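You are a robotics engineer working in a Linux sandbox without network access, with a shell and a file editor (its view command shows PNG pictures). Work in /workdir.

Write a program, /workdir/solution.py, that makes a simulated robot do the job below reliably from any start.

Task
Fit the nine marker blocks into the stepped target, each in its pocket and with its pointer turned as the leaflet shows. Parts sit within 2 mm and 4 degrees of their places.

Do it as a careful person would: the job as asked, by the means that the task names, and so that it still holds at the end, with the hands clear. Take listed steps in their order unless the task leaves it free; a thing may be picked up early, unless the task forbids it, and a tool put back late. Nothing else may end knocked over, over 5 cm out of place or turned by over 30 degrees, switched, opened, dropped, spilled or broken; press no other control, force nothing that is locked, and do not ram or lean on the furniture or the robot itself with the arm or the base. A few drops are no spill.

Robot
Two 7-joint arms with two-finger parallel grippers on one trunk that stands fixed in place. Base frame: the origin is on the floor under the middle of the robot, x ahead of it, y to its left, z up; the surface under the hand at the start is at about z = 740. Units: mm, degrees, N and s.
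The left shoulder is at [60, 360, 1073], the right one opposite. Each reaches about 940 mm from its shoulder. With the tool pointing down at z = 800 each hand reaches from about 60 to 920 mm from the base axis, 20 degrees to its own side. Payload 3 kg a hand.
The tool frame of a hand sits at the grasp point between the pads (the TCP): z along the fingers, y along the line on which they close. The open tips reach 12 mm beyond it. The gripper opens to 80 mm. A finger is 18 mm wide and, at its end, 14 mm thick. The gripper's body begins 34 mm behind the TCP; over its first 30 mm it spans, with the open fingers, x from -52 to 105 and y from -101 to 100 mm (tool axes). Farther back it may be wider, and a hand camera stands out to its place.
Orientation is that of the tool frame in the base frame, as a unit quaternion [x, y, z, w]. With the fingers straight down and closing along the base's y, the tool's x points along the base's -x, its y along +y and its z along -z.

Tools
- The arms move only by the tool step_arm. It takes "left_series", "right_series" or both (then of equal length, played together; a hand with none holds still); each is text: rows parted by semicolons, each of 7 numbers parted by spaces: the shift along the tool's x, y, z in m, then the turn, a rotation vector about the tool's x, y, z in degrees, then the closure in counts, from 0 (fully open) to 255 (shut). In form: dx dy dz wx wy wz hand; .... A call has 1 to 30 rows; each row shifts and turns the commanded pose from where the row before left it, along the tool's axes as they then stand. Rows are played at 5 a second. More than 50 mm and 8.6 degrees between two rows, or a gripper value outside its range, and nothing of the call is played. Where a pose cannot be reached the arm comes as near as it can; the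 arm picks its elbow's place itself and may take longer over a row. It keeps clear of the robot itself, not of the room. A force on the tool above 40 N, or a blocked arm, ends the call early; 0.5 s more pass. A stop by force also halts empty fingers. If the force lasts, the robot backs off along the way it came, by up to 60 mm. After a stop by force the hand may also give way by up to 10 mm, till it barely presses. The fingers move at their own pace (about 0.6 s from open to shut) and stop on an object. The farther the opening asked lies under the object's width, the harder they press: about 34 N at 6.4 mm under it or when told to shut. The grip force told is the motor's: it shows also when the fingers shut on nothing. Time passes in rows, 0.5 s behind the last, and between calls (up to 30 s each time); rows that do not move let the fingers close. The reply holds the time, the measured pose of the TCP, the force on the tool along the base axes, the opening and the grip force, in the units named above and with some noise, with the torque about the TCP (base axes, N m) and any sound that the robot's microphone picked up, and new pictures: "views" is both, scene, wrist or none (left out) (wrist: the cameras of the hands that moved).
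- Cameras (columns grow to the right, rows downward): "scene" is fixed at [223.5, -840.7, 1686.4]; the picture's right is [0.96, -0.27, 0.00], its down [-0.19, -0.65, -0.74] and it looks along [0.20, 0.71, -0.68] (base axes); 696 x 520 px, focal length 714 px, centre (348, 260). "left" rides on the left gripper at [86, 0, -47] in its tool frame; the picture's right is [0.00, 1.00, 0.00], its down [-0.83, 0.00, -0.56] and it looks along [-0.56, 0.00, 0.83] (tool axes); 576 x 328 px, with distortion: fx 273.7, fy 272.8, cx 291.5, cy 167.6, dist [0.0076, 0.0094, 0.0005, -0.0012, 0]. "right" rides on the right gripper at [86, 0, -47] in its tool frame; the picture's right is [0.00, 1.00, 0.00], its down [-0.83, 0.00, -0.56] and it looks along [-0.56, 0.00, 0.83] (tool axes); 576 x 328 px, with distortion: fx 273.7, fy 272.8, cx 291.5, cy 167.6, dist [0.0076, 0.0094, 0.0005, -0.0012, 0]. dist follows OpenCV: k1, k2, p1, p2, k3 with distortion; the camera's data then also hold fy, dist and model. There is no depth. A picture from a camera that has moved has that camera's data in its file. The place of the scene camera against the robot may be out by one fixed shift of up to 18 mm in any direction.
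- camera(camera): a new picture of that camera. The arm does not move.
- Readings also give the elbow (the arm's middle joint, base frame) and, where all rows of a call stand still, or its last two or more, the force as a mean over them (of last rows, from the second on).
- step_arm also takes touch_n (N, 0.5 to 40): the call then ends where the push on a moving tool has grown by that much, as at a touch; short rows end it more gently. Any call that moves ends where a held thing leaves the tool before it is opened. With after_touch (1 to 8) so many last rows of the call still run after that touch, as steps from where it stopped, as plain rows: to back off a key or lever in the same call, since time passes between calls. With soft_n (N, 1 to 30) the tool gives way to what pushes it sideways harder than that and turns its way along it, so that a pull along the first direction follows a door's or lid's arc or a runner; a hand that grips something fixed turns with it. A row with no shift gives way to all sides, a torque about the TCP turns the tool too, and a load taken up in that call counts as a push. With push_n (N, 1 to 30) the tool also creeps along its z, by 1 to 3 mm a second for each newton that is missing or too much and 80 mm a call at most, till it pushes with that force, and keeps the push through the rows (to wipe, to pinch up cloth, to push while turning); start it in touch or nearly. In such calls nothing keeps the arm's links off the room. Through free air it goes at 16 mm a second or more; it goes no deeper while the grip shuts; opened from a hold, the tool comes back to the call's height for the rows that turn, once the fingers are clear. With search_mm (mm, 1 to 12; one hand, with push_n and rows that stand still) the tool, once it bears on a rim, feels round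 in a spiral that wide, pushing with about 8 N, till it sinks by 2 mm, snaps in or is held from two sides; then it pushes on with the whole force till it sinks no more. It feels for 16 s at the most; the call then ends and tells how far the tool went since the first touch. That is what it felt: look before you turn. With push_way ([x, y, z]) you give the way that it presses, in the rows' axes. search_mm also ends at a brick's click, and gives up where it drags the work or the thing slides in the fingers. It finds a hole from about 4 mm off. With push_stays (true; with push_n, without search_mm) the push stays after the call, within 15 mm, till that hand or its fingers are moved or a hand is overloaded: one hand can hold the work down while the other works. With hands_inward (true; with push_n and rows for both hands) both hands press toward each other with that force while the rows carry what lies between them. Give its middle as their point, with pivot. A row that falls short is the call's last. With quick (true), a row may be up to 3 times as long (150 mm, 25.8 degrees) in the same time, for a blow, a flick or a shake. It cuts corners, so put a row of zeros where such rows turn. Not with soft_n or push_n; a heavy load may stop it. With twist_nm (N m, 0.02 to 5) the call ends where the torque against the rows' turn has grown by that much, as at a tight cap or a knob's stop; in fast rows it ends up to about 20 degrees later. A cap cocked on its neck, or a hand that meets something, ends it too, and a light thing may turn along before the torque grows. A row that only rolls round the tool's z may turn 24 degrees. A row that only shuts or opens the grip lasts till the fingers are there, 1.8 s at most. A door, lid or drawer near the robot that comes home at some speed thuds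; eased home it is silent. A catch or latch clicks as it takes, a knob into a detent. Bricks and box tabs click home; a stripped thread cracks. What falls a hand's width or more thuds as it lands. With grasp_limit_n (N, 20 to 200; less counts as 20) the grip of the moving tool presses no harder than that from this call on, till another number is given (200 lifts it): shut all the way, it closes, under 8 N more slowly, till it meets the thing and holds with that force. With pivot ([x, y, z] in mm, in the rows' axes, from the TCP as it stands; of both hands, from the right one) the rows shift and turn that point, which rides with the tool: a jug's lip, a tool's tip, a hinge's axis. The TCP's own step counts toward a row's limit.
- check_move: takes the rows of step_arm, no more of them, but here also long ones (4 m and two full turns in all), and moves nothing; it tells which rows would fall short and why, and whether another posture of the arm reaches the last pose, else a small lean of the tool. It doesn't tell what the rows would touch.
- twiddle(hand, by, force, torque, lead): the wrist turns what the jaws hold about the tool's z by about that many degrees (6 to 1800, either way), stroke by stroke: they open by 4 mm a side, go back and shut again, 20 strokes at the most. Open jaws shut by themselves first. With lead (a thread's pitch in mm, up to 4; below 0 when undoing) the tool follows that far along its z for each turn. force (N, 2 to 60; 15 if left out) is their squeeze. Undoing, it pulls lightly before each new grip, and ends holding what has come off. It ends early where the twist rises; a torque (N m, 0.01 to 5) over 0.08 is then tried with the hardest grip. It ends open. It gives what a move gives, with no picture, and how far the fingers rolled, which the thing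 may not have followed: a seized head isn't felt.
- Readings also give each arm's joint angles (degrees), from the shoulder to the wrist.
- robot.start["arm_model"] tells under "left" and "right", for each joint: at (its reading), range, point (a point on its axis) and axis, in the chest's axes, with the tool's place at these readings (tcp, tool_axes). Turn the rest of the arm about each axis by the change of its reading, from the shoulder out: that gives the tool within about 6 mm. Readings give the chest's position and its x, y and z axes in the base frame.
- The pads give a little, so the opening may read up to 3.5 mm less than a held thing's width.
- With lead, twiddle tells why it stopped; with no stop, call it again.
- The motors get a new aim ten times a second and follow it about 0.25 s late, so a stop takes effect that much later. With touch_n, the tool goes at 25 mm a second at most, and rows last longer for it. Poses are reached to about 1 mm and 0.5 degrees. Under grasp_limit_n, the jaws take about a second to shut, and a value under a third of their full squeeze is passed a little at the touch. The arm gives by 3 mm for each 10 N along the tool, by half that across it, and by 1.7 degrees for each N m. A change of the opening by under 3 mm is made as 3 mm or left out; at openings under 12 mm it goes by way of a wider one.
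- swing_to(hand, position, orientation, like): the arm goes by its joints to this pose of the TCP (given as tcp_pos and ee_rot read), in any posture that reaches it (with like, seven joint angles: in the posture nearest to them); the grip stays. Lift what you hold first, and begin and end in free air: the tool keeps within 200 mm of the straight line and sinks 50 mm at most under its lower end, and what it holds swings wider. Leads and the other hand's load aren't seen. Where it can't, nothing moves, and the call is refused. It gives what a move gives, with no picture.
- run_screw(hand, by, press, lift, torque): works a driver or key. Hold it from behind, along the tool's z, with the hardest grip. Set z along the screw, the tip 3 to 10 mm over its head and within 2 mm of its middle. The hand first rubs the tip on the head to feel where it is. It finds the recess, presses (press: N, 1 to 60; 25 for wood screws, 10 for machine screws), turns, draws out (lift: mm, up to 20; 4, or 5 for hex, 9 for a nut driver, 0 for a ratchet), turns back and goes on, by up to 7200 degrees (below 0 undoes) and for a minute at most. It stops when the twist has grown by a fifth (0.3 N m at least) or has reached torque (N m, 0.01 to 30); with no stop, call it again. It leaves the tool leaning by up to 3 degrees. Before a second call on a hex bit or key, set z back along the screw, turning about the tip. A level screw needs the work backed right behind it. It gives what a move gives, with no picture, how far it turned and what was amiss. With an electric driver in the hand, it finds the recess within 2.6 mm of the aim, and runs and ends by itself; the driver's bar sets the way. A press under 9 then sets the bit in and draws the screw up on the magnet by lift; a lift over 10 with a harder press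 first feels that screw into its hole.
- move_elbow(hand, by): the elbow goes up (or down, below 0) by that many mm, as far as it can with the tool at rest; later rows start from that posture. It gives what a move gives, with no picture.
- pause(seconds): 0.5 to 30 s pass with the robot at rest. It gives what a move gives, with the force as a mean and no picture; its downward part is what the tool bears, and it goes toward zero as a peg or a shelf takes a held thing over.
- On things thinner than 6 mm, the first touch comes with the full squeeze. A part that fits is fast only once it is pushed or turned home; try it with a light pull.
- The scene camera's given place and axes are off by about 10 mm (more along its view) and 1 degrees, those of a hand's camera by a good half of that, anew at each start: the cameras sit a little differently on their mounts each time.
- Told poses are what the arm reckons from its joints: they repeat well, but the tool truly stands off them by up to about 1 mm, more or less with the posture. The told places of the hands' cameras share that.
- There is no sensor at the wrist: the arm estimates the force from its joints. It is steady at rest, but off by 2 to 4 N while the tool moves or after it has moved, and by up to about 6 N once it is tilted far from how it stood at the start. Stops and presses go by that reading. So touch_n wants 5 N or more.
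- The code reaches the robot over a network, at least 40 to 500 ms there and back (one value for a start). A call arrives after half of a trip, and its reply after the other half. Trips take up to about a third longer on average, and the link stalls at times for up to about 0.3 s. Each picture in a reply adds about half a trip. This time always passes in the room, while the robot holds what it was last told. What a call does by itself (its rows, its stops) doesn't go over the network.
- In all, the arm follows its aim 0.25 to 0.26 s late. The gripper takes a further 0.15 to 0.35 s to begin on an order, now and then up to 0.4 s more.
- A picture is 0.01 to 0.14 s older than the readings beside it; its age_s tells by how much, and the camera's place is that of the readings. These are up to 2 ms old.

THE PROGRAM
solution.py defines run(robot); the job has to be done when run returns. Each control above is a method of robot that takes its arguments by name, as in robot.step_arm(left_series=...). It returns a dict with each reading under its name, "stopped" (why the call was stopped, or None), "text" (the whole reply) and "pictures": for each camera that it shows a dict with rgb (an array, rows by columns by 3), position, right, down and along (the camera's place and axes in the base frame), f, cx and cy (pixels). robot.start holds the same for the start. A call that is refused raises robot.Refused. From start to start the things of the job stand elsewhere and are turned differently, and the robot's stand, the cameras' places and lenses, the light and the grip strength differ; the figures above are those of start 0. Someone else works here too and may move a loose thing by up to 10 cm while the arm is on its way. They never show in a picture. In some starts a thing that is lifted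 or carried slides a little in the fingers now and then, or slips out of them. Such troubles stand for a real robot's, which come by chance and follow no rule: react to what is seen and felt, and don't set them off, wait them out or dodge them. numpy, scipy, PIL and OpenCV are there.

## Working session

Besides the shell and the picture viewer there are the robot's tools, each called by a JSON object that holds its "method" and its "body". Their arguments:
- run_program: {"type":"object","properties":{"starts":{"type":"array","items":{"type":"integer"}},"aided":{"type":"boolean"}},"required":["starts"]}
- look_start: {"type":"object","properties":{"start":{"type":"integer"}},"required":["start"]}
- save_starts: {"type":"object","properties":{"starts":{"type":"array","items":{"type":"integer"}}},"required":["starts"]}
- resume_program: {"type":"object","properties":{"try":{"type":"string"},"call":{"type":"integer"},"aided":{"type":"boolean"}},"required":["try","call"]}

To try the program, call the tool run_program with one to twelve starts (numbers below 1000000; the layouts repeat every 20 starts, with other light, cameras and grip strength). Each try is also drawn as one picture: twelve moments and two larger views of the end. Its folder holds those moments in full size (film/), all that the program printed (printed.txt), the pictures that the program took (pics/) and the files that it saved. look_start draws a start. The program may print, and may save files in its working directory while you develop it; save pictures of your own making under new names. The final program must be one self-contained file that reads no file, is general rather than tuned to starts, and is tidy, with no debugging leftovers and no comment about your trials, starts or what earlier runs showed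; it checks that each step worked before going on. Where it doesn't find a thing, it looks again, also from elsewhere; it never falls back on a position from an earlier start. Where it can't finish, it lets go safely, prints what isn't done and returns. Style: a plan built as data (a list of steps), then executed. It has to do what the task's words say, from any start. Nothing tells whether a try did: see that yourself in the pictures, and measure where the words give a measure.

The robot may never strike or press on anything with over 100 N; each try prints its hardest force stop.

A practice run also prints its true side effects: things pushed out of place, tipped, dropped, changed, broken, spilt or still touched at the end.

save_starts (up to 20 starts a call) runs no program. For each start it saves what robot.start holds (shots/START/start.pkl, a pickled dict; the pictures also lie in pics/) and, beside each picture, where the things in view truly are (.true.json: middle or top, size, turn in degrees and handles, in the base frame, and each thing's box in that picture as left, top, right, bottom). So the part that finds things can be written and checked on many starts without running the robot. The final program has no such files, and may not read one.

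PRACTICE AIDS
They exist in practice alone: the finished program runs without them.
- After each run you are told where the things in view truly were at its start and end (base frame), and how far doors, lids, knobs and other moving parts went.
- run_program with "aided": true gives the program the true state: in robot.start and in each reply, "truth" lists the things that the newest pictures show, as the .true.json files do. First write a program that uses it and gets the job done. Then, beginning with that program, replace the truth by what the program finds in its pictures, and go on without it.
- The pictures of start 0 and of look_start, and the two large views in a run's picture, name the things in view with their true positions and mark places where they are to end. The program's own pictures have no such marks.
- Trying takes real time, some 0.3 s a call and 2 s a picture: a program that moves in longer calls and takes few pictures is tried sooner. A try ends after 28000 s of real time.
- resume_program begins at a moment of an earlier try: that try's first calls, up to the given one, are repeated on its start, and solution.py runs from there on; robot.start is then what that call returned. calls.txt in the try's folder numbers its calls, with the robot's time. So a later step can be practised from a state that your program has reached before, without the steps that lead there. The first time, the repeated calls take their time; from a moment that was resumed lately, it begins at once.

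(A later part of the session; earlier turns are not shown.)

```bash
cd /workdir && cat dev/build.py; cat src/1_basics.py src/2_vision.py
```

```text
import glob,sys
s='\n'.join(open(f).read() for f in sorted(glob.glob('/workdir/src/*.py')))
if 'final' not in sys.argv: s+=open('/workdir/dev/rec.py').read()
open('/workdir/solution.py','w').write(s); compile(s,'solution.py','exec'); print(len(s.splitlines()),'lines')
"""Fit the nine marker blocks into the stepped target, as its leaflet shows.

Lengths are in mm, angles in degrees; a pose is a 4 x 4 matrix.
  Target frame:  on the bench under the middle pocket, x up the steps, y to the left.
  Block frame:   in the middle of the printed face, x along the pointer, z out of that face.
  Leaflet frame: on the bench in the middle of the leaflet's front foot, x to its back.
"""
from collections import namedtuple
from contextlib import suppress
from functools import lru_cache, partial
from itertools import product

import cv2
import numpy as np
from scipy.ndimage import map_coordinates, maximum_filter
from scipy.optimize import least_squares
from scipy.spatial.transform import Rotation

# ---------------------------------------------------------------------------------------------
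# The kit
# ---------------------------------------------------------------------------------------------

BACK, MIDDLE, FRONT = 1, 0, -1
LEFT, CENTRE, RIGHT = 1, 0, -1
AWAY, LEFTWARD, NEARWARD, RIGHTWARD = 0, 90, 180, -90

Slot = namedtuple("Slot", "row column pointer")

# The leaflet's view from above, in the order of its steps.
LEAFLET = {
    "teal": Slot(BACK, RIGHT, LEFTWARD),
    "red": Slot(BACK, CENTRE, RIGHTWARD),
    "pink": Slot(BACK, LEFT, AWAY),
    "brown": Slot(MIDDLE, RIGHT, LEFTWARD),
    "blue": Slot(MIDDLE, CENTRE, NEARWARD),
    "yellow": Slot(MIDDLE, LEFT, RIGHTWARD),
    "purple": Slot(FRONT, RIGHT, NEARWARD),
    "orange": Slot(FRONT, CENTRE, AWAY),
    "green": Slot(FRONT, LEFT, LEFTWARD),
}

WHITE, BLACK = (225, 225, 222), (48, 48, 48)
Artwork = namedtuple("Artwork", "body pointer code")

# Each block's colour, its pointer's colour and its marker's cells, read with the pointer up.
ARTWORK = {
    "teal": Artwork((55, 160, 160), WHITE, "01110 01001 01110 10000 01001"),
    "red": Artwork((200, 58, 55), WHITE, "10000 01001 01001 10111 01001"),
    "pink": Artwork((230, 145, 175), BLACK, "01110 10111 01001 01001 10111"),
    "brown": Artwork((128, 80, 48), WHITE, "10111 10000 01001 01110 10000"),
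    "blue": Artwork((58, 115, 205), WHITE, "01001 01110 10000 10000 10111"),
    "yellow": Artwork((232, 208, 70), BLACK, "01001 10111 10000 01110 01001"),
    "purple": Artwork((112, 70, 170), WHITE, "10111 01001 01110 10000 10111"),
    "orange": Artwork((230, 125, 48), WHITE, "10000 10111 01110 10000 01001"),
    "green": Artwork((58, 150, 78), WHITE, "10000 10000 10111 01001 01110"),
}

BENCH_Z = 740.0
BLOCK_HALF, BLOCK_HEIGHT, BLOCK_CHAMFER = 20.0, 24.0, 0.95
MARKER_CELL, MARKER_X = 3.0, -5.0
POINTER_BASE, POINTER_TIP = 9.0, 18.3
ROW_PITCH, COLUMN_PITCH = 56.0, 70.0
STEP_HALF_WIDTH, MIDDLE_STEP, STEP_RISE = 97.0, 28.0, 16.0
RIM_HALF, RIM_HEIGHT = 24.7, 9.0
LEAFLET_HALF_WIDTH, LEAFLET_LENGTH, LEAFLET_DEPTH, LEAFLET_LEAN = 210.0, 297.0, 193.0, 27.0


# ---------------------------------------------------------------------------------------------
# Poses and boxes
# ---------------------------------------------------------------------------------------------

def pose_of(rotation, position):
    pose = np.eye(4)
    pose[:3, :3], pose[:3, 3] = rotation, position
    return pose


def step(x=0.0, y=0.0, z=0.0, rx=0.0, ry=0.0, rz=0.0):
    """The pose of a shift and a rotation vector."""
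    return pose_of(cv2.Rodrigues(np.radians([float(rx), ry, rz]))[0], (x, y, z))


def raised(pose, height):
    return step(z=height) @ pose


def step_between(start, end):
    """The arguments of step() that lead from one pose to another, in the axes of the first."""
    change = np.linalg.inv(start) @ end
    return np.r_[change[:3, 3], Rotation.from_matrix(change[:3, :3]).as_rotvec(degrees=True)]


def gap(start, end):
    """Distance and angle between two poses."""
    change = step_between(start, end)
    return np.linalg.norm(change[:3]), np.linalg.norm(change[3:])


def is_near(start, end, distance, angle):
    far, turned = gap(start, end)
    return far <= distance and turned <= angle


def transform(pose, points):
    return points @ np.swapaxes(pose[..., :3, :3], -1, -2) + pose[..., None, :3, 3]


def heading(pose):
    return np.degrees(np.arctan2(pose[1, 0], pose[0, 0]))


def wrap(angle):
    return (angle + 180.0) % 360.0 - 180.0


def spread(limit, pitch):
    """Values that far apart from -limit to limit, with zero among them."""
    count = int(limit / pitch)
    return np.arange(-count, count + 1) * pitch


Box = namedtuple("Box", "pose half")


def box(frame, low, high):
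    low, high = np.array(low, float), np.array(high, float)
    return Box(frame @ step(*(low + high) / 2), (high - low) / 2)


def stacked(boxes):
    return np.array([b.pose for b in boxes]), np.array([b.half for b in boxes])


def hidden(points, eye, boxes):
    """Which points have a box between them and the eye."""
    poses, half = stacked(boxes)
    local, half = transform(np.linalg.inv(poses), np.vstack([points, eye])), half[:, None] - 0.2
    start, ray = local[:, :-1], local[:, -1:] - local[:, :-1] + 1e-9
    first, second = (-half - start) / ray, (half - start) / ray
    enters, leaves = np.minimum(first, second).max(2), np.maximum(first, second).min(2)
    return ((leaves > np.maximum(enters, 0)) & (enters < 1)).any(0)


def clearance(some, others, enough=30.0):
    """The room between two sets of boxes, up to what is enough; zero or less where they meet."""
    (poses, half), (other_poses, other_half) = stacked(some), stacked(others)
    relative = np.linalg.inv(other_poses) @ poses[:, None]
    extent = (np.abs(relative[..., :3, :3]) @ half[:, None, :, None])[..., 0]
    i, j = np.nonzero((np.abs(relative[..., :3, 3]) - extent - other_half).max(2) < enough)
    if len(i) == 0:
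        return enough
    edges, offset = relative[i, j, :3, :3].swapaxes(1, 2), relative[i, j, :3, 3:]
    faces = np.broadcast_to(np.eye(3), edges.shape)
    crossed = np.cross(edges[:, None], faces[:, :, None]).reshape(-1, 9, 3)
    axes = np.concatenate([faces, edges, crossed], 1)
    axes = axes / np.maximum(np.linalg.norm(axes, axis=2, keepdims=True), 1e-6)
    apart = (np.abs(axes @ offset) - np.abs(axes @ edges.swapaxes(1, 2)) @ half[i, :, None]
             - np.abs(axes) @ other_half[j, :, None])
    return min(enough, apart.max(1).min())


def placed(pose, boxes):
    return [Box(pose @ b.pose, b.half) for b in boxes]


def floor_height(row):
    return MIDDLE_STEP + row * STEP_RISE


def seat(colour):
    """Where a block belongs, in the target's frame."""
    row, column, pointer = LEAFLET[colour]
    return step(row * ROW_PITCH, column * COLUMN_PITCH, floor_height(row) + BLOCK_HEIGHT,
                rz=pointer)


BLOCK_CORNERS = np.array(list(product(*[(-BLOCK_HALF, BLOCK_HALF)] * 2, (-BLOCK_HEIGHT, 0))))
BLOCK_MIDDLE, TURNED_OVER = step(z=-BLOCK_HEIGHT / 2), step(z=-BLOCK_HEIGHT, rx=180)


def block_box(pose):
    return box(pose, BLOCK_CORNERS[0], BLOCK_CORNERS[-1])


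def tilt(pose):
    return np.degrees(np.arccos(np.clip(pose[2, 2], -1, 1)))


def target_boxes(target):
    boxes = []
    for row in (FRONT, MIDDLE, BACK):
        floor = target @ step(row * ROW_PITCH, 0, floor_height(row))
        boxes.append(box(floor, (-ROW_PITCH / 2, -STEP_HALF_WIDTH, -floor_height(row)),
                         (ROW_PITCH / 2, STEP_HALF_WIDTH, 0)))
        boxes += [box(floor @ step(y=column * COLUMN_PITCH), (-RIM_HALF, -RIM_HALF, 0),
                      (RIM_HALF, RIM_HALF, RIM_HEIGHT)) for column in (LEFT, CENTRE, RIGHT)]
    return boxes


def leaflet_boxes(leaflet):
    """The leaning card and its prop, with some room to spare all round."""
    half = LEAFLET_HALF_WIDTH + 6
    return [box(leaflet @ step(ry=LEAFLET_LEAN), (-6, -half, 0), (40, half, LEAFLET_LENGTH + 6)),
            box(leaflet, (70, -half, 0), (LEAFLET_DEPTH, half, 130))]


def beyond_mat_boxes(target):
    """What lies round the target's mat: the wall, and other kits with their own leaflets."""
    return [box(target, (420, -900, 0), (500, 900, 900)),
            box(target, (-100, 316, 0), (55, 900, 30)),
            box(target, (-270, -900, 0), (0, -360, 20)),
            box(target, (-5, -900, 0), (120, -331, 59)),
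            *leaflet_boxes(target @ step(190, 605)), *leaflet_boxes(target @ step(152, -610))]


@lru_cache(None)
def finger_boxes(opening):
    """The two fingers, which thicken toward their roots, in the tool's frame."""
    sections = ((9, 17, -2, 12), (11, 22, -18, -2), (11, 27, -34, -18))
    return [box(step(rz=turn), (-half, opening / 2, root), (half, opening / 2 + thickness, tip))
            for turn, (half, thickness, root, tip) in product((0, 180), sections)]


# The gripper's body, its hub, its camera, the wrist's fittings and the wrist, in the tool's frame.
BODY_BOXES = [box(step(), (-24, -103, -110), (24, 103, -34)),
              box(step(), (-52, -32, -110), (32, 32, -34)),
              box(step(), (30, -24, -95), (105, 24, -34)),
              box(step(), (-40, -104, -155), (40, 104, -105)),
              box(step(), (-54, -54, -290), (54, 54, -105))]

# ---------------------------------------------------------------------------------------------
# Pictures, and fitting a model's edges to them
# ---------------------------------------------------------------------------------------------

class View:
    """A hand camera's picture. It shares the hand's calibration, also one that comes later."""

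    def __init__(self, hand, picture):
        self.hand, self.tool, self.opening = hand, hand.pose, hand.opening
        self.raw = np.asarray(picture["rgb"])
        self.focal = np.array([picture["f"], picture.get("fy", picture["f"])])
        self.centre = np.array([picture["cx"], picture["cy"]])
        self.lens = picture.get("dist", np.zeros(5))

    @property
    def camera(self):
        return self.tool @ self.hand.mount

    @property
    def eye(self):
        return self.camera[:3, 3]

    def rgb(self):
        return self.raw.astype(np.float32) * self.hand.white_gain

    def brightness(self):
        return np.sqrt(self.rgb().mean(2) / 40)

    def light(self):
        """The brightness as the lens blurs it, so that strong edges keep their places."""
        return (self.rgb().mean(2) / 200) ** 1.8

    def tint(self, colour):
        """How much of a block's colour each pixel has: about 1 on its lit face, 0 on grey."""
        hue = np.float32(ARTWORK[colour].body) - np.float32(np.mean(ARTWORK[colour].body))
        return self.rgb() @ (hue / (hue @ hue))

    def project(self, points):
        local = transform(np.linalg.inv(self.camera), points)
        depth = np.maximum(local[..., 2], 1.0)
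        x, y = np.clip(local[..., 0] / depth, -2, 2), np.clip(local[..., 1] / depth, -2, 2)
        k1, k2, p1, p2, k3 = self.lens
        r2 = x * x + y * y
        radial = 1 + r2 * (k1 + r2 * (k2 + r2 * k3))
        bent = np.stack([x * radial + 2 * p1 * x * y + p2 * (r2 + 2 * x * x),
                         y * radial + 2 * p2 * x * y + p1 * (r2 + 2 * y * y)], -1)
        return bent * self.focal + self.centre

    def frames(self, pixels, margin=3):
        size = np.array(self.raw.shape[1::-1])
        return ((pixels >= margin) & (pixels <= size - 1 - margin)).all(-1)

    def sees(self, points, boxes=()):
        inner = self.opening / 2 - 1
        fingers = [box(self.tool @ step(rz=turn), (-13, inner, -50), (13, inner + 24, 15))
                   for turn in (0, 180)]
        return self.frames(self.project(points)) & ~hidden(points, self.eye, [*boxes, *fingers])

    def flatten(self, plane, size, pitch):
        """The picture laid onto a square of a plane (rows along x), and its cells' coordinates."""
        cells = spread(size / 2, pitch)
        fine = (cells[:, None] + np.array([-0.25, 0.25]) * pitch).ravel()
        grid = np.stack(np.meshgrid(fine, fine, [0.0], indexing="ij"), -1)[:, :, 0]
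        pixels = self.project(transform(plane, grid)).astype(np.float32)
        flat = cv2.remap(self.rgb(), pixels, None, cv2.INTER_LINEAR)
        return cv2.resize(flat, (len(cells),) * 2, interpolation=cv2.INTER_AREA), cells


def sample(image, pixels, order=1):
    return map_coordinates(image, [pixels[..., 1], pixels[..., 0]], order=order, mode="nearest")


# Points on a model's edges: where each is, which way its edge runs, which way the picture's
# value rises across it, and the number of the picture's layer in which it does so.
Edges = namedtuple("Edges", "at along rise layer")


def edges_of(lines, pitch):
    """Edge points along lines given as (start, end, rise, layer)."""
    points = []
    for start, end, rise, layer in lines:
        start, run = np.array(start, float), np.subtract(end, start)
        count = max(1, round(np.linalg.norm(run) / pitch))
        points += [(start + run * (i + 0.5) / count, run / np.linalg.norm(run), rise, layer)
                   for i in range(count)]
    return Edges(*map(np.array, zip(*points)))


def in_sight(view, edges, pose, boxes):
    """The edge points that can be seen, together with a little of what lies round them."""
    across = np.cross(edges.along, edges.rise)
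    across *= np.sign(across @ pose[:3, :3].T @ (view.eye - pose[:3, 3]))[:, None]
    keep = view.sees(transform(pose, edges.at), boxes)
    keep &= view.sees(transform(pose, edges.at - edges.rise + across), boxes)
    return Edges(*(part[keep] for part in edges))


def edge_pixels(view, edges, pose):
    """Each edge point's pixel, and the unit step across the edge toward its higher side."""
    pixels = view.project(transform(pose, edges.at))
    run = view.project(transform(pose, edges.at + 0.1 * edges.along)) - pixels
    rise = view.project(transform(pose, edges.at + 0.1 * edges.rise)) - pixels
    normals = np.c_[-run[:, 1], run[:, 0]] / np.linalg.norm(run, axis=1)[:, None]
    return pixels, normals * np.sign((normals * rise).sum(1))[:, None]


def read_layers(layers, edges, pixels, order=1):
    """Each edge point's own layer at its pixels; the first axis counts the points."""
    values = np.zeros(pixels.shape[:-1])
    for number, layer in enumerate(layers):
        own = edges.layer == number
        values[own] = sample(layer, pixels[own], order)
    return values


def score_poses(view, layers, edges, poses, width, ceiling):
    """For each pose, the mean rise across the model's edges, taken over so many pixels."""
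    layers = [cv2.GaussianBlur(layer, (0, 0), width / 2) for layer in layers]
    normals = edge_pixels(view, edges, poses[len(poses) // 2])[1][:, None] * width / 2
    scores = []
    for some in np.array_split(poses, len(poses) // 500 + 1):
        pixels = view.project(transform(some, edges.at)).swapaxes(0, 1)
        rise = (read_layers(layers, edges, pixels + normals)
                - read_layers(layers, edges, pixels - normals))
< truncated lines 359-438 >
            span = (RIM_HALF - 3) * np.cross(UP, out)
            lines.append((middle - span, middle + span, -out, 0))
    return edges_of(lines, 4.0)


def spot_target(view):
    """The target's rough pose, as a pale rectangle on the dark mat, and how well that matches."""
    pitch = 4.0
    plane = step(view.eye[0] + 120, view.eye[1], BENCH_Z + MIDDLE_STEP)
    flat, cells = view.flatten(plane, 800, pitch)
    pale = np.log(flat.min(2) + 20)
    pale[flat.max(2) == 0] = np.median(pale[flat.max(2) > 0])
    patch = np.stack(np.meshgrid(*[spread(140, pitch)] * 2, indexing="ij"), -1)
    best = (-1.0, None)
    for turn in spread(40, 4):
        local = np.abs(patch @ step(rz=turn)[:2, :2])
        beyond = (local - (1.5 * ROW_PITCH + 2, STEP_HALF_WIDTH)).max(2)
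        match = cv2.matchTemplate(pale, np.float32(beyond < 0), cv2.TM_CCOEFF_NORMED,
                                  mask=np.float32(beyond < 28))
        match[~(np.abs(match) <= 1)] = -1
        i, j = np.add(np.unravel_index(match.argmax(), match.shape), len(patch) // 2)
        if match.max() > best[0]:
            best = (match.max(), plane @ step(cells[i], cells[j], -MIDDLE_STEP, rz=turn))
    return best


def visible_target_edges(view, boxes, pose):
    return in_sight(view, target_edges(), pose, [*target_boxes(pose), *boxes])


def search_target(view, guess):
    """The target's pose by its edges, from a guess that may be some 25 mm out."""
    edges_at, layers = partial(visible_target_edges, view, []), [view.brightness()]
    edges = Edges(*(part[::3] for part in edges_at(guess)))
    if len(edges.at) < FEWEST_EDGE_POINTS:
        return Fit(guess, 0.0, 0)
    poses = pose_grid(guess, guess, x=spread(27, 3), y=spread(27, 3), z=spread(16, 4),
                      rz=spread(6, 2))
    scores, fits = score_poses(view, layers, edges, poses, 5, 0.2), []
    for _ in range(12):
        pose = poses[scores.argmax()]
        scores[np.linalg.norm(poses[:, :2, 3] - pose[:2, 3], axis=1) < 1] = -1
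        fits.append(fit_edges(view, layers, edges_at, pose, pose, pose, (9, 9, 9, 1, 1, 2),
                              (6, 5, 4, 3, 2, 2)))
    return max(fits, key=lambda fit: fit.support)


def fit_target(view, expected, boxes):
    """The target's pose by its edges, where it is known to within a few mm."""
    edges_at, layers = partial(visible_target_edges, view, boxes), [view.brightness()]
    fits = [fit_edges(view, layers, edges_at, start, expected, view.tool, (2, 2, 2, 0.4, 0.4, 0.4),
                      (6, 4, 2.5, 2))
            for start in pose_grid(expected, expected, x=spread(2.5, 2.5), y=spread(2.5, 2.5))]
    return max(fits, key=lambda fit: fit.support - 0.03 * gap(expected, fit.pose)[0])


@lru_cache(None)
def leaflet_edges():
    """The leaflet's foot and the lower ends of its sides: white card against the dark mat."""
    slope = step(ry=LEAFLET_LEAN)[:3, 2]
    corner = np.array([0, LEAFLET_HALF_WIDTH, 0])
    lines = [(-corner, corner, slope, 0)]
    for sign in (1, -1):
        lines += [(sign * corner, sign * corner + 60 * slope, -sign * SIDEWAYS[1], 0)] * 2
    return edges_of(lines, 14.0)


def find_leaflet(views, target):
    """The leaflet's pose behind the target; None if it stands out in none of the views."""
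    pose = target @ step(x=190)
    for x, x_pitch, y, y_pitch, turn, turn_pitch, width in ((120, 6, 180, 12, 36, 3, 10),
                                                            (7, 1, 12, 2, 2, 0.5, 3)):
        poses = pose_grid(pose, pose, x=spread(x, x_pitch), y=spread(y, y_pitch),
                          rz=spread(turn, turn_pitch))
        scores = np.array([score_poses(view, [np.log(view.rgb().min(2) + 20)], leaflet_edges(),
                                       poses, width, 0.4) for view in views])
        best = scores.sum(0).argmax()
        pose = poses[best]
    return pose if scores[:, best].max() > 0.24 else None


# ---------------------------------------------------------------------------------------------
# Finding the blocks
# ---------------------------------------------------------------------------------------------

MATCH_PITCH, MATCH_TURNS = 1.5, np.arange(0.0, 360.0, 5.0)
MATCH_CELLS = spread(BLOCK_HALF, MATCH_PITCH)
MATCH_RADIUS = np.hypot(*np.meshgrid(MATCH_CELLS, MATCH_CELLS))
MATCH_DISC = MATCH_RADIUS < BLOCK_HALF - 1


def marker_cells(colour):
    """The marker with its black border and a white ring, 1 for white; rows run against x."""
    code = [[int(bit) for bit in word] for word in ARTWORK[colour].code.split()]
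    return np.pad(np.pad(code, 1), 1, constant_values=1)


def paint(colour, x, y):
    """The colours of a block's printed face at these points."""
    art = ARTWORK[colour]
    row, column = 4.5 - (x - MARKER_X) / MARKER_CELL, 4.5 - y / MARKER_CELL
    on_marker = (np.abs(row - 4.5) < 4) & (np.abs(column - 4.5) < 4)
    white = marker_cells(colour)[row[on_marker].astype(int), column[on_marker].astype(int)]
    face = np.full((*x.shape, 3), art.body, np.float32)
    face[(x > POINTER_BASE) & (np.abs(y) < POINTER_TIP - x)] = art.pointer
    face[on_marker] = np.where(white[:, None], WHITE, BLACK)
    return face


def normalise(patches):
    """Patches (..., points, 3) as unit vectors, each channel less its mean."""
    flat = (patches - patches.mean(-2, keepdims=True)).reshape(*patches.shape[:-2], -1)
    return flat / (np.linalg.norm(flat, axis=-1, keepdims=True) + 1e-6)


@lru_cache(None)
def face_patterns():
    """Every block's face in every turn, slightly blurred: (blocks x turns, values)."""
    fine = (MATCH_CELLS[:, None] + np.array([-1, 0, 1]) * MATCH_PITCH / 3).ravel()
    grid = np.stack(np.meshgrid(fine, fine, indexing="ij"), -1)
    faces = []
    for colour, turn in product(ARTWORK, MATCH_TURNS):
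        face = paint(colour, *np.moveaxis(grid @ step(rz=turn)[:2, :2], -1, 0))
        faces.append(cv2.GaussianBlur(face, (0, 0), 2.2)[1::3, 1::3][MATCH_DISC])
    return normalise(np.array(faces))


Sighting = namedtuple("Sighting", "colour pose match")


def spot_blocks(view, plane, size):
    """The printed faces that lie in a square of a plane, the best matches first."""
    flat, cells = view.flatten(plane, size + 60, MATCH_PITCH)
    vivid = (flat.max(2) - flat.min(2)) / (flat.max(2) + 20)
    ring, core = np.float32((MATCH_RADIUS > 14) & MATCH_DISC), np.float32(MATCH_RADIUS < 7)
    likely = cv2.filter2D(vivid, -1, ring / ring.sum() - core / core.sum())
    half, play = len(MATCH_CELLS) // 2, 6
    peaks = (likely == maximum_filter(likely, 11)) & (likely > 0.06)
    places = [place for place in np.argwhere(peaks)
              if half + play <= place.min() and place.max() < len(cells) - half - play]
    windows = np.lib.stride_tricks.sliding_window_view(flat, MATCH_DISC.shape, (0, 1))
    sightings = []
    for i, j in sorted(places, key=lambda place: -likely[tuple(place)])[:50]:
        near = windows[i - half - play:i - half + play + 1, j - half - play:j - half + play + 1]
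        match = normalise(near[..., MATCH_DISC].swapaxes(-1, -2)) @ face_patterns().T
        di, dj, pattern = np.unravel_index(match.argmax(), match.shape)
        number, turn = divmod(pattern, len(MATCH_TURNS))
        pose = plane @ step(cells[i + di - play], cells[j + dj - play], rz=MATCH_TURNS[turn])
        sightings.append(Sighting(list(ARTWORK)[number], pose, match.max()))
    return sorted(sightings, key=lambda sighting: -sighting.match)


@lru_cache(None)
def print_lines(colour):
    """The borders between the marker's black and white cells."""
    cells, lines = marker_cells(colour), []
    for (row, column), white in np.ndenumerate(cells[1:-1, 1:-1]):
        middle = np.array([MARKER_X + (3 - row) * MARKER_CELL, (3 - column) * MARKER_CELL, 0])
        for out in SIDEWAYS:
            if not white and cells[row + 1 - int(out[0]), column + 1 - int(out[1])]:
                border, span = middle + out * MARKER_CELL / 2, np.cross(UP, out)
                lines.append((border - span, border + span, out, 0))
    return lines


def block_edges(view, colour, pose):
    """A block's outline against what is behind it and, if that faces the camera, its print."""
    half = np.array([BLOCK_HALF, BLOCK_HALF, BLOCK_HEIGHT / 2])
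    centre = np.array([0, 0, -BLOCK_HEIGHT / 2])
    eye = transform(np.linalg.inv(pose), view.eye[None])[0] - centre
    facing = [(eye - half * out) @ out / np.linalg.norm(eye - half * out) for out in FACES]
    lines = list(print_lines(colour)) if facing[4] > 0.35 else []
    for (shown, toward), (other, away) in product(zip(FACES, facing), repeat=2):
        if toward > 0.15 and away < 0 and shown @ other == 0:
            middle, along = centre + half * (shown + other), np.cross(shown, other)
            if along[2] == 0:
                middle -= BLOCK_CHAMFER * (shown if toward > -away else other)
            lines.append((middle - (half - 2) * along, middle + (half - 2) * along, -other, 1))
    return edges_of(lines, 2.0)


def fit_block(view, colour, expected, about, doubt, play, boxes=()):
    """A block's pose by its edges, begun where it is expected and at the best place within play."""
    def edges_at(pose):
        return in_sight(view, block_edges(view, colour, pose), pose, boxes)

    edges = edges_at(expected)
    if len(edges.at) < FEWEST_EDGE_POINTS:
        return Fit(expected, 0.0, 0)
    layers = [view.light(), view.tint(colour)]
    pixels_a_mm = view.focal[0] / np.linalg.norm(view.eye - expected[:3, 3])
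    reaches = np.clip(np.array([2.0, 1.5, 1.0, 0.7]) * pixels_a_mm, 1.5, 7)
    poses = pose_grid(expected, about, **play)
    scores = score_poses(view, layers, edges, poses, max(2, 1.6 * pixels_a_mm), 0.15)
    fits = [fit_edges(view, layers, edges_at, start, expected, about, doubt, reaches)
            for start in (expected, poses[scores.argmax()])]
    return max(fits, key=lambda fit: fit.support)


def fit_held_block(view, colour, expected):
    """The pose of a block between the pads, where it may have slid and turned."""
    play = dict(x=spread(12, 1.5), z=spread(15, 1.5), ry=spread(28, 4))
    return fit_block(view, colour, expected, view.tool @ step(z=7), (6, 1, 6, 0.7, 8, 1), play)


def fit_resting_block(view, colour, expected, boxes):
    """The pose of a block that lies within a few mm of where it is expected."""
    doubt = (4, 4, 4, 4, 4, 4)
    if tilt(expected) < 6:
        expected, doubt = step(*expected[:3, 3], rz=heading(expected)), (5, 5, 1, 2, 2, 5)
        if abs(expected[2, 3] - BENCH_Z - BLOCK_HEIGHT) < 4:
            expected[2, 3] = BENCH_Z + BLOCK_HEIGHT
    play = dict(x=spread(5, 1.25), y=spread(5, 1.25), rz=spread(4, 4))
    return fit_block(view, colour, expected, expected, doubt, play, boxes)


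# ---------------------------------------------------------------------------------------------
# Finding a block that has fallen, whichever way up it lies
# ---------------------------------------------------------------------------------------------

def hue_and_saturation(colour):
    return cv2.cvtColor(np.float32([[ARTWORK[colour].body]]), cv2.COLOR_RGB2HSV)[0, 0, :2]


def colour_mask(view, colour):
    """1 at the pixels that have a block's colour, in light or shade, and 0 elsewhere."""
    hue, saturation = hue_and_saturation(colour)
    hsv = cv2.cvtColor(cv2.GaussianBlur(view.rgb(), (0, 0), 0.7), cv2.COLOR_RGB2HSV)
    return np.uint8((np.abs(wrap(hsv[..., 0] - hue)) < 12) & (hsv[..., 1] > 0.5 * saturation)
                    & (hsv[..., 2] > 30))


def patches(view, colour, shapes):
    """The pixels of each patch of a block's colour, the largest first, outside convex shapes."""
    mask = colour_mask(view, colour)
    for points in shapes:
        cv2.fillConvexPoly(mask, cv2.convexHull(np.int32(view.project(points).round())), 0)
    mask = cv2.morphologyEx(mask, cv2.MORPH_OPEN, np.ones((3, 3), np.uint8))
    count, labels = cv2.connectedComponents(cv2.dilate(mask, np.ones((7, 7), np.uint8)))
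    found = [np.argwhere(labels * mask == label)[:, ::-1] for label in range(1, count)]
    return sorted((pixels for pixels in found if len(pixels) > 80), key=len, reverse=True)


def intersect(views, outlines):
    """The point, a little above the bench, that lies in the middle of a patch in each view."""
    middles = [(pixels.min(0) + pixels.max(0)) / 2 for pixels in outlines]
    height = BENCH_Z + BLOCK_HEIGHT

    def misses(point):
        return np.r_[np.ravel([view.project(point[None])[0] - middle
                               for view, middle in zip(views, middles)]), (point[2] - height) / 30]

    return least_squares(misses, (*views[0].eye[:2], height)).x


def fit_outlines(views, outlines):
    """The pose of a block whose outline in each view is that of a patch; None if there is none."""
    ways = np.array([step(rz=turn)[:2, 0] for turn in range(0, 360, 15)]).T
    extents = np.array([(pixels @ ways).max(0) for pixels in outlines])

    def misses(poses):
        corners = transform(poses @ np.linalg.inv(BLOCK_MIDDLE), BLOCK_CORNERS)
        return np.stack([(view.project(corners) @ ways).max(-2) for view in views], -2) - extents

    middle = step(*intersect(views, outlines))
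    poses = np.array([middle @ step(rz=turn) @ step(rx=slope) @ step(rz=spin) for turn, slope, spin
                      in product(range(0, 360, 15), range(0, 91, 10), range(0, 90, 15))])
    unshifted = misses(poses) @ (np.eye(len(ways.T)) - np.linalg.pinv(ways) @ ways)
    fits = [(least_squares(lambda values, pose=pose: misses(pose @ step(*values)).ravel(),
                           np.zeros(6), loss="cauchy", f_scale=1.5, max_nfev=40), pose)
            for pose in poses[np.abs(unshifted).sum((1, 2)).argsort()[:120:8]]]
    fit, pose = min(fits, key=lambda pair: pair[0].cost)
    if np.median(np.abs(fit.fun)) > 1.5:
        return None
    return pose @ step(*fit.x) @ np.linalg.inv(BLOCK_MIDDLE)


def print_evidence(view, colour, face):
    """Above zero if a large face shows a marker in its middle, below if it shows plain colour."""
    ray = view.eye - face[:3, 3]
    middle = np.array(list(product(spread(6, 2), spread(6, 2), [0])))
    plain = sample(np.float32(colour_mask(view, colour)), view.project(transform(face, middle)))
    return max(0, face[:3, 2] @ ray / np.linalg.norm(ray) - 0.05) * (0.7 - plain.mean())


def fit_fallen_block(views, colour, shape, boxes):
    """A block's pose from the rough one of its shape, made exact where its print is in view."""
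    face = max((shape, shape @ TURNED_OVER),
               key=lambda face: sum(print_evidence(view, colour, face) for view in views))
    play = dict(x=spread(4, 2), y=spread(4, 2), rx=spread(8, 4), ry=spread(8, 4))
    fits = [fit_block(view, colour, pose, pose, (3, 3, 3, 8, 8, 5), play, boxes)
            for view in views for pose in pose_grid(face, face, rz=(0, 90, 180, 270))]
    best = max(fits, key=lambda fit: (fit.points > 80) * fit.support)
    return best.pose if best.support > 0.7 and best.points > 80 else face
```

```bash
cd /workdir && sed -n 115,205p src/2_vision.py; cat src/3_hand.py
```

```text
def score_poses(view, layers, edges, poses, width, ceiling):
    """For each pose, the mean rise across the model's edges, taken over so many pixels."""
    layers = [cv2.GaussianBlur(layer, (0, 0), width / 2) for layer in layers]
    normals = edge_pixels(view, edges, poses[len(poses) // 2])[1][:, None] * width / 2
    scores = []
    for some in np.array_split(poses, len(poses) // 500 + 1):
        pixels = view.project(transform(some, edges.at)).swapaxes(0, 1)
        rise = (read_layers(layers, edges, pixels + normals)
                - read_layers(layers, edges, pixels - normals))
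        scores.append((np.clip(rise, -ceiling, ceiling) * view.frames(pixels)).mean(0))
    return np.concatenate(scores)


def pose_grid(pose, about, **ranges):
    """A pose, changed in the axes of another by every combination of step()'s arguments."""
    relative = np.linalg.inv(about) @ pose
    changes = [step(**dict(zip(ranges, values))) for values in product(*ranges.values())]
    return about @ np.array(changes) @ relative


def match_edges(view, layers, edges, pose, reach):
    """For each edge point: the steepest rise within reach, its normal and a weight for it."""
    pixels, normals = edge_pixels(view, edges, pose)
    offsets = spread(reach + 0.5, 0.25)
    profile = read_layers(layers, edges, pixels[:, None] + offsets[:, None] * normals[:, None], 3)
    slope, offsets = profile[:, 4:] - profile[:, :-4], offsets[2:-2]
    peak = (slope * np.exp(-0.5 * (offsets / reach) ** 2)).argmax(1)
    inner = np.clip(peak, 1, len(offsets) - 2)
    before, top, after = (slope[np.arange(len(peak)), inner + i] for i in (-1, 0, 1))
    vertex = np.clip(0.5 * (before - after) / np.minimum(before - 2 * top + after, -1e-9), -2, 2)
    weight = np.clip((top - 0.012) / 0.04, 0, 1) * (peak == inner)
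    return pixels + (offsets[inner] + 0.25 * vertex)[:, None] * normals, normals, weight


Fit = namedtuple("Fit", "pose support points")
FEWEST_EDGE_POINTS = 12


def fit_edges(view, layers, edges_at, pose, expected, about, doubt, reaches):
    """Bring a model's edges onto those of the picture, starting from a pose.

    The result may depart from the expected pose by about `doubt` (step()'s six arguments, in
    the axes of `about`). Its support is the share of the edge points that found their edge.
    """
    layers = [cv2.GaussianBlur(layer, (0, 0), 0.6) for layer in layers]
    relative = np.linalg.inv(about) @ expected
    change = step_between(about, pose @ np.linalg.inv(relative))
    for reach in reaches:
        edges = edges_at(pose)
        if len(edges.at) < FEWEST_EDGE_POINTS:
            return Fit(pose, 0.0, len(edges.at))
        found, normals, weight = match_edges(view, layers, edges, pose, reach)

        def misses(values):
            pixels = view.project(transform(about @ step(*values) @ relative, edges.at))
            return ((pixels - found) * normals).sum(1)

        for _ in range(4):
            miss = misses(change)
            slopes = np.stack([misses(change + nudge / 100) - miss for nudge in np.eye(6)], 1) * 100
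            trust = 2 * weight / (1 + (miss / (0.25 * reach)) ** 2)
            pull = 1 / np.square(doubt)
            change = change - np.linalg.solve((slopes.T * trust) @ slopes + np.diag(pull),
                                              (slopes.T * trust) @ miss + pull * change)
        pose = about @ step(*change) @ relative
    return Fit(pose, np.mean((weight > 0.2) & (np.abs(misses(change)) < 0.8)), len(edges.at))


# ---------------------------------------------------------------------------------------------
# Finding the target and the leaflet
# ---------------------------------------------------------------------------------------------

SIDEWAYS = [np.array(way, float) for way in ((1, 0, 0), (0, 1, 0), (-1, 0, 0), (0, -1, 0))]
UP = np.array([0.0, 0.0, 1.0])
FACES = [*SIDEWAYS, UP, -UP]


@lru_cache(None)
def target_edges():
    """The outer top edges of the rims, and the target's outline against the mat."""
    brink, foot = np.array([(-1.5 * ROW_PITCH, 0, floor_height(FRONT)), (1.5 * ROW_PITCH, 0, 0)])
    span = (STEP_HALF_WIDTH - 3) * SIDEWAYS[1]
    lines = [(brink - span, brink + span, SIDEWAYS[0], 0), (foot - span, foot + span, UP, 0)]
    for row in (FRONT, MIDDLE, BACK):
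        floor = np.array([row * ROW_PITCH, 0, floor_height(row)])
        sides = [(floor + STEP_HALF_WIDTH * out, out) for out in SIDEWAYS[1::2]]
        sides += [(floor + (0, column * COLUMN_PITCH, RIM_HEIGHT) + RIM_HALF * out, out)
                  for column, out in product((LEFT, CENTRE, RIGHT), SIDEWAYS)]
        for middle, out in sides:

# ---------------------------------------------------------------------------------------------
# A hand
# ---------------------------------------------------------------------------------------------

WIDE, SHUT = 80, 0
ROW_LENGTH, ROW_ANGLE, ROWS_A_CALL = 40.0, 8.0, 30
CAMERA_MOUNT = step(86, 0, -47, ry=-34.2) @ step(rz=90)
UPPER_ARM, UPPER_ARM_KINK, FOREARM, FOREARM_KINK = 326.6, 14.6, 392.8, 12.1
WRIST_BEHIND_TOOL, WRIST_OFFSET, WRIST_REACH = 207.0, 88.0, (225.0, 712.0)
YAW_RANGE, LEAST_WRIST_BEND = 155.0, -20.0
REST_POSITION, REST_JOINTS = (500, 640, 900), [-32, 13, 0, 128, 0, 39, -32]


class Trouble(Exception):
    """Something went otherwise than planned."""


def downward(position=(0, 0, 0), yaw=0.0, lean=0.0):
    """A tool pose with the fingers down; leaning, they point away from the camera's side."""
    return step(*position, rz=yaw) @ step(ry=180 - lean)


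class Hand:
    def __init__(self, robot, side):
        self.robot, self.side, self.sign = robot, side, 1 if side == "left" else -1
        self.shoulder = np.add(robot.start["chest position"], (60, 360 * self.sign, 0))
        self.rest = downward(np.multiply(REST_POSITION, (1, self.sign, 1)))
        self.mount, self.white_gain = CAMERA_MOUNT, np.ones(3, np.float32)
        self.read(robot.start)
        self.asked_opening = WIDE

    def read(self, reply):
        rotation = Rotation.from_quat(reply[f"{self.side}_ee_rot"]).as_matrix()
        self.pose = pose_of(rotation, reply[f"{self.side}_tcp_pos"])
        self.opening = reply[f"{self.side}_grip_width"]
        self.joints = reply[f"{self.side}_joint angles"]
        self.elbow = np.array(reply[f"{self.side}_elbow"])

    def command(self, control, **arguments):
        """Call a control that moves the arm; tells why it was stopped, if it was."""
        try:
            reply = getattr(self.robot, control)(**arguments)
        except self.robot.Refused as refusal:
            raise Trouble(f"the {self.side} arm refused to move: {refusal}") from refusal
        self.read(reply)
        return reply["stopped"]

    def middle_yaw(self, tool):
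        """The tool's yaw at which the last joint is in the middle of its range."""
        outward = tool[:3, 3] - self.shoulder
        return np.degrees(np.arctan2(outward[1], outward[0])) - 45 * self.sign

    def yaw(self, tool):
        middle = self.middle_yaw(tool)
        return middle + wrap(np.degrees(np.arctan2(-tool[0, 1], tool[1, 1])) - middle)

    def wrist(self, tool):
        """Where the forearm ends, from the shoulder."""
        behind = tool[:3, 3] - WRIST_BEHIND_TOOL * tool[:3, 2] - self.shoulder
        across = behind - (behind @ tool[:3, 2]) * tool[:3, 2]
        return behind - WRIST_OFFSET * across / np.linalg.norm(across)

    def bends(self, tool):
        """The second and the sixth joint with the elbow up; near zero each upsets the posture."""
        wrist = self.wrist(tool)
        out, reach = np.hypot(*wrist[:2]), np.linalg.norm(wrist)
        cosines = [(reach ** 2 + near ** 2 - far ** 2) / (2 * reach * near)
                   for near, far in ((UPPER_ARM, FOREARM), (FOREARM, UPPER_ARM))]
        at_shoulder, at_wrist = np.degrees(np.arccos(np.clip(cosines, -1, 1)))
        slope = np.degrees(np.arctan2(out, wrist[2]))
        lean = np.degrees(np.arctan2(tool[:2, 2] @ wrist[:2] / out, -tool[2, 2]))
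        return slope - at_shoulder - UPPER_ARM_KINK, 180 - lean - slope - at_wrist - FOREARM_KINK

    def spare_reach(self, tool):
        """How far a pose is inside the arm's limits, in mm or half degrees; below zero if not."""
        reach = np.linalg.norm(self.wrist(tool))
        return min(reach - WRIST_REACH[0], WRIST_REACH[1] - reach,
                   2 * (self.bends(tool)[1] - LEAST_WRIST_BEND),
                   2 * (YAW_RANGE - abs(self.yaw(tool) - self.middle_yaw(tool))))

    def trace(self, waypoints, length=ROW_LENGTH, angle=ROW_ANGLE):
        """Poses along straight legs; the tool turns the way round that the last joint allows."""
        poses = [waypoints[0]]
        for start, end in zip(waypoints, waypoints[1:]):
            shift, turn = end[:3, 3] - start[:3, 3], self.yaw(end) - self.yaw(start)
            tip = step_between(start, step(rz=-turn) @ end)[3:]
            count = max(np.linalg.norm(shift) / length, (abs(turn) + np.linalg.norm(tip)) / angle)
            for share in np.linspace(0, 1, int(count) + 2)[1:]:
                turned = step(rz=share * turn) @ start @ step(0, 0, 0, *share * tip)
                poses.append(pose_of(turned[:3, :3], start[:3, 3] + share * shift))
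        return poses

    def series(self, poses):
        closure = round(255 * (1 - self.asked_opening / WIDE))
        rows = [step_between(*pair) / (1000, 1000, 1000, 1, 1, 1) for pair in zip(poses, poses[1:])]
        text = ";".join(" ".join(f"{value:.6f}" for value in row) + f" {closure}" for row in rows)
        return {f"{self.side}_series": text}

    def can_follow(self, waypoints):
        series = self.series(self.trace([self.pose, *waypoints], 400, 60))
        try:
            reply = self.robot.check_move(**series)
        except self.robot.Refused:
            return False
        return f"{self.side} hand would fall short" not in reply

    def play(self, poses, **options):
        """Play the rows between these poses; tells why they were stopped, if they were."""
        for first in range(0, len(poses) - 1, ROWS_A_CALL):
            series = self.series(poses[first:first + ROWS_A_CALL + 1])
            stopped = self.command("step_arm", **series, **options)
            if stopped:
                return stopped
        return None

    def move(self, *waypoints):
        """Go through the waypoints, with a short halt at each so that no corner is cut."""
        poses, goal = [self.pose], waypoints[-1]
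        for waypoint in waypoints:
            poses += self.trace([poses[-1], waypoint])[1:] + [waypoint]
        stopped = self.play(poses)
        if not stopped and is_near(self.pose, goal, 10, 3) and not is_near(self.pose, goal, 3, 2):
            stopped = self.play([self.pose, goal, goal])
        if stopped or not is_near(self.pose, goal, 5, 2.5):
            raise Trouble(f"the {self.side} hand did not arrive: {stopped or 'it fell short'}")

    def feel_to(self, goal, force):
        """Go slowly toward a pose, until something pushes back with that force."""
        self.play(self.trace([self.pose, goal], length=5), touch_n=force)

    def feel_for_hole(self, force):
        """Bearing on a rim, feel round for the hole and push down into it."""
        down = [float(part) for part in -self.pose[2, :3]]
        self.play([self.pose] * 3, push_n=force, push_way=down, search_mm=4)

    def raise_elbow(self):
        """Bring the elbow back up if it has drifted round to one side."""
        across = np.cross(UP, self.wrist(self.pose))
        if abs((self.elbow - self.shoulder) @ across) > 70 * np.linalg.norm(across):
            self.command("move_elbow", hand=self.side, by=200)

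    def is_wound_up(self):
        return max(abs(self.joints[0]), abs(self.joints[2])) > 95

    def swing_to_rest(self):
        """Go to rest by the joints, into the posture that leaves them the most room."""
        orientation = Rotation.from_matrix(self.rest[:3, :3]).as_quat()
        self.command("swing_to", hand=self.side, position=self.rest[:3, 3].tolist(),
                     orientation=orientation.tolist(), like=REST_JOINTS)

    def set_opening(self, opening):
        """Open or shut the fingers, and wait until they stand still."""
        self.asked_opening = opening
        for _ in range(4):
            before = self.opening
            self.play([self.pose] * 3)
            if abs(self.opening - before) < 0.5 or abs(self.opening - opening) < 1.5:
                return

    def is_gripping(self, width):
        return self.asked_opening == SHUT and abs(self.opening - width + 1) < 2.5

    def look(self):
        return View(self, self.robot.camera(camera=self.side)["pictures"][self.side])

    def viewpoint(self, point, distance, yaw, lean):
        """The tool pose at which the camera looks at a point from that far off."""
        camera = downward(yaw=yaw, lean=lean) @ self.mount
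        return downward(point - distance * camera[:3, 2] - camera[:3, 3], yaw, lean)

    def calibrate(self, sights, tolerance):
        """Set the camera's mount so that these (view, fit) pairs agree on the target.

        Returns the target, or None if they cannot be brought to within so many mm of it.
        """
        seen = [(view.tool, np.linalg.inv(view.camera) @ fit.pose) for view, fit in sights]
        first = sights[0][1].pose
        level = step(*first[:2, 3], BENCH_Z, rz=heading(first))

        def errors(values):
            mount, target = CAMERA_MOUNT @ step(*values[:6]), level @ step(*values[6:])
            return np.array([step_between(target, tool @ mount @ shown) for tool, shown in seen])

        def misfit(values):
            return np.r_[np.ravel(errors(values) / (0.5, 0.5, 0.5, 0.25, 0.25, 0.15)),
                         values / (5, 5, 5, 0.5, 0.5, 0.5, 50, 50, 1, 0.3, 0.3, 10)]

        values = least_squares(misfit, np.zeros(12)).x
        if np.linalg.norm(errors(values)[:, :3], axis=1).max() > tolerance:
            return None
        self.mount = CAMERA_MOUNT @ step(*values[:6])
        return level @ step(*values[6:])

    def balance_white(self, view, target):
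        """Scale the camera's colours so that the target's pale rims come out neutral."""
        edges = visible_target_edges(view, [], target)
        pixels = view.project(transform(target, edges.at + 1.5 * edges.rise))
        pale = [np.median(sample(np.float32(view.raw[..., i]), pixels)) for i in range(3)]
        self.white_gain = np.float32(190 / np.array(pale))
```

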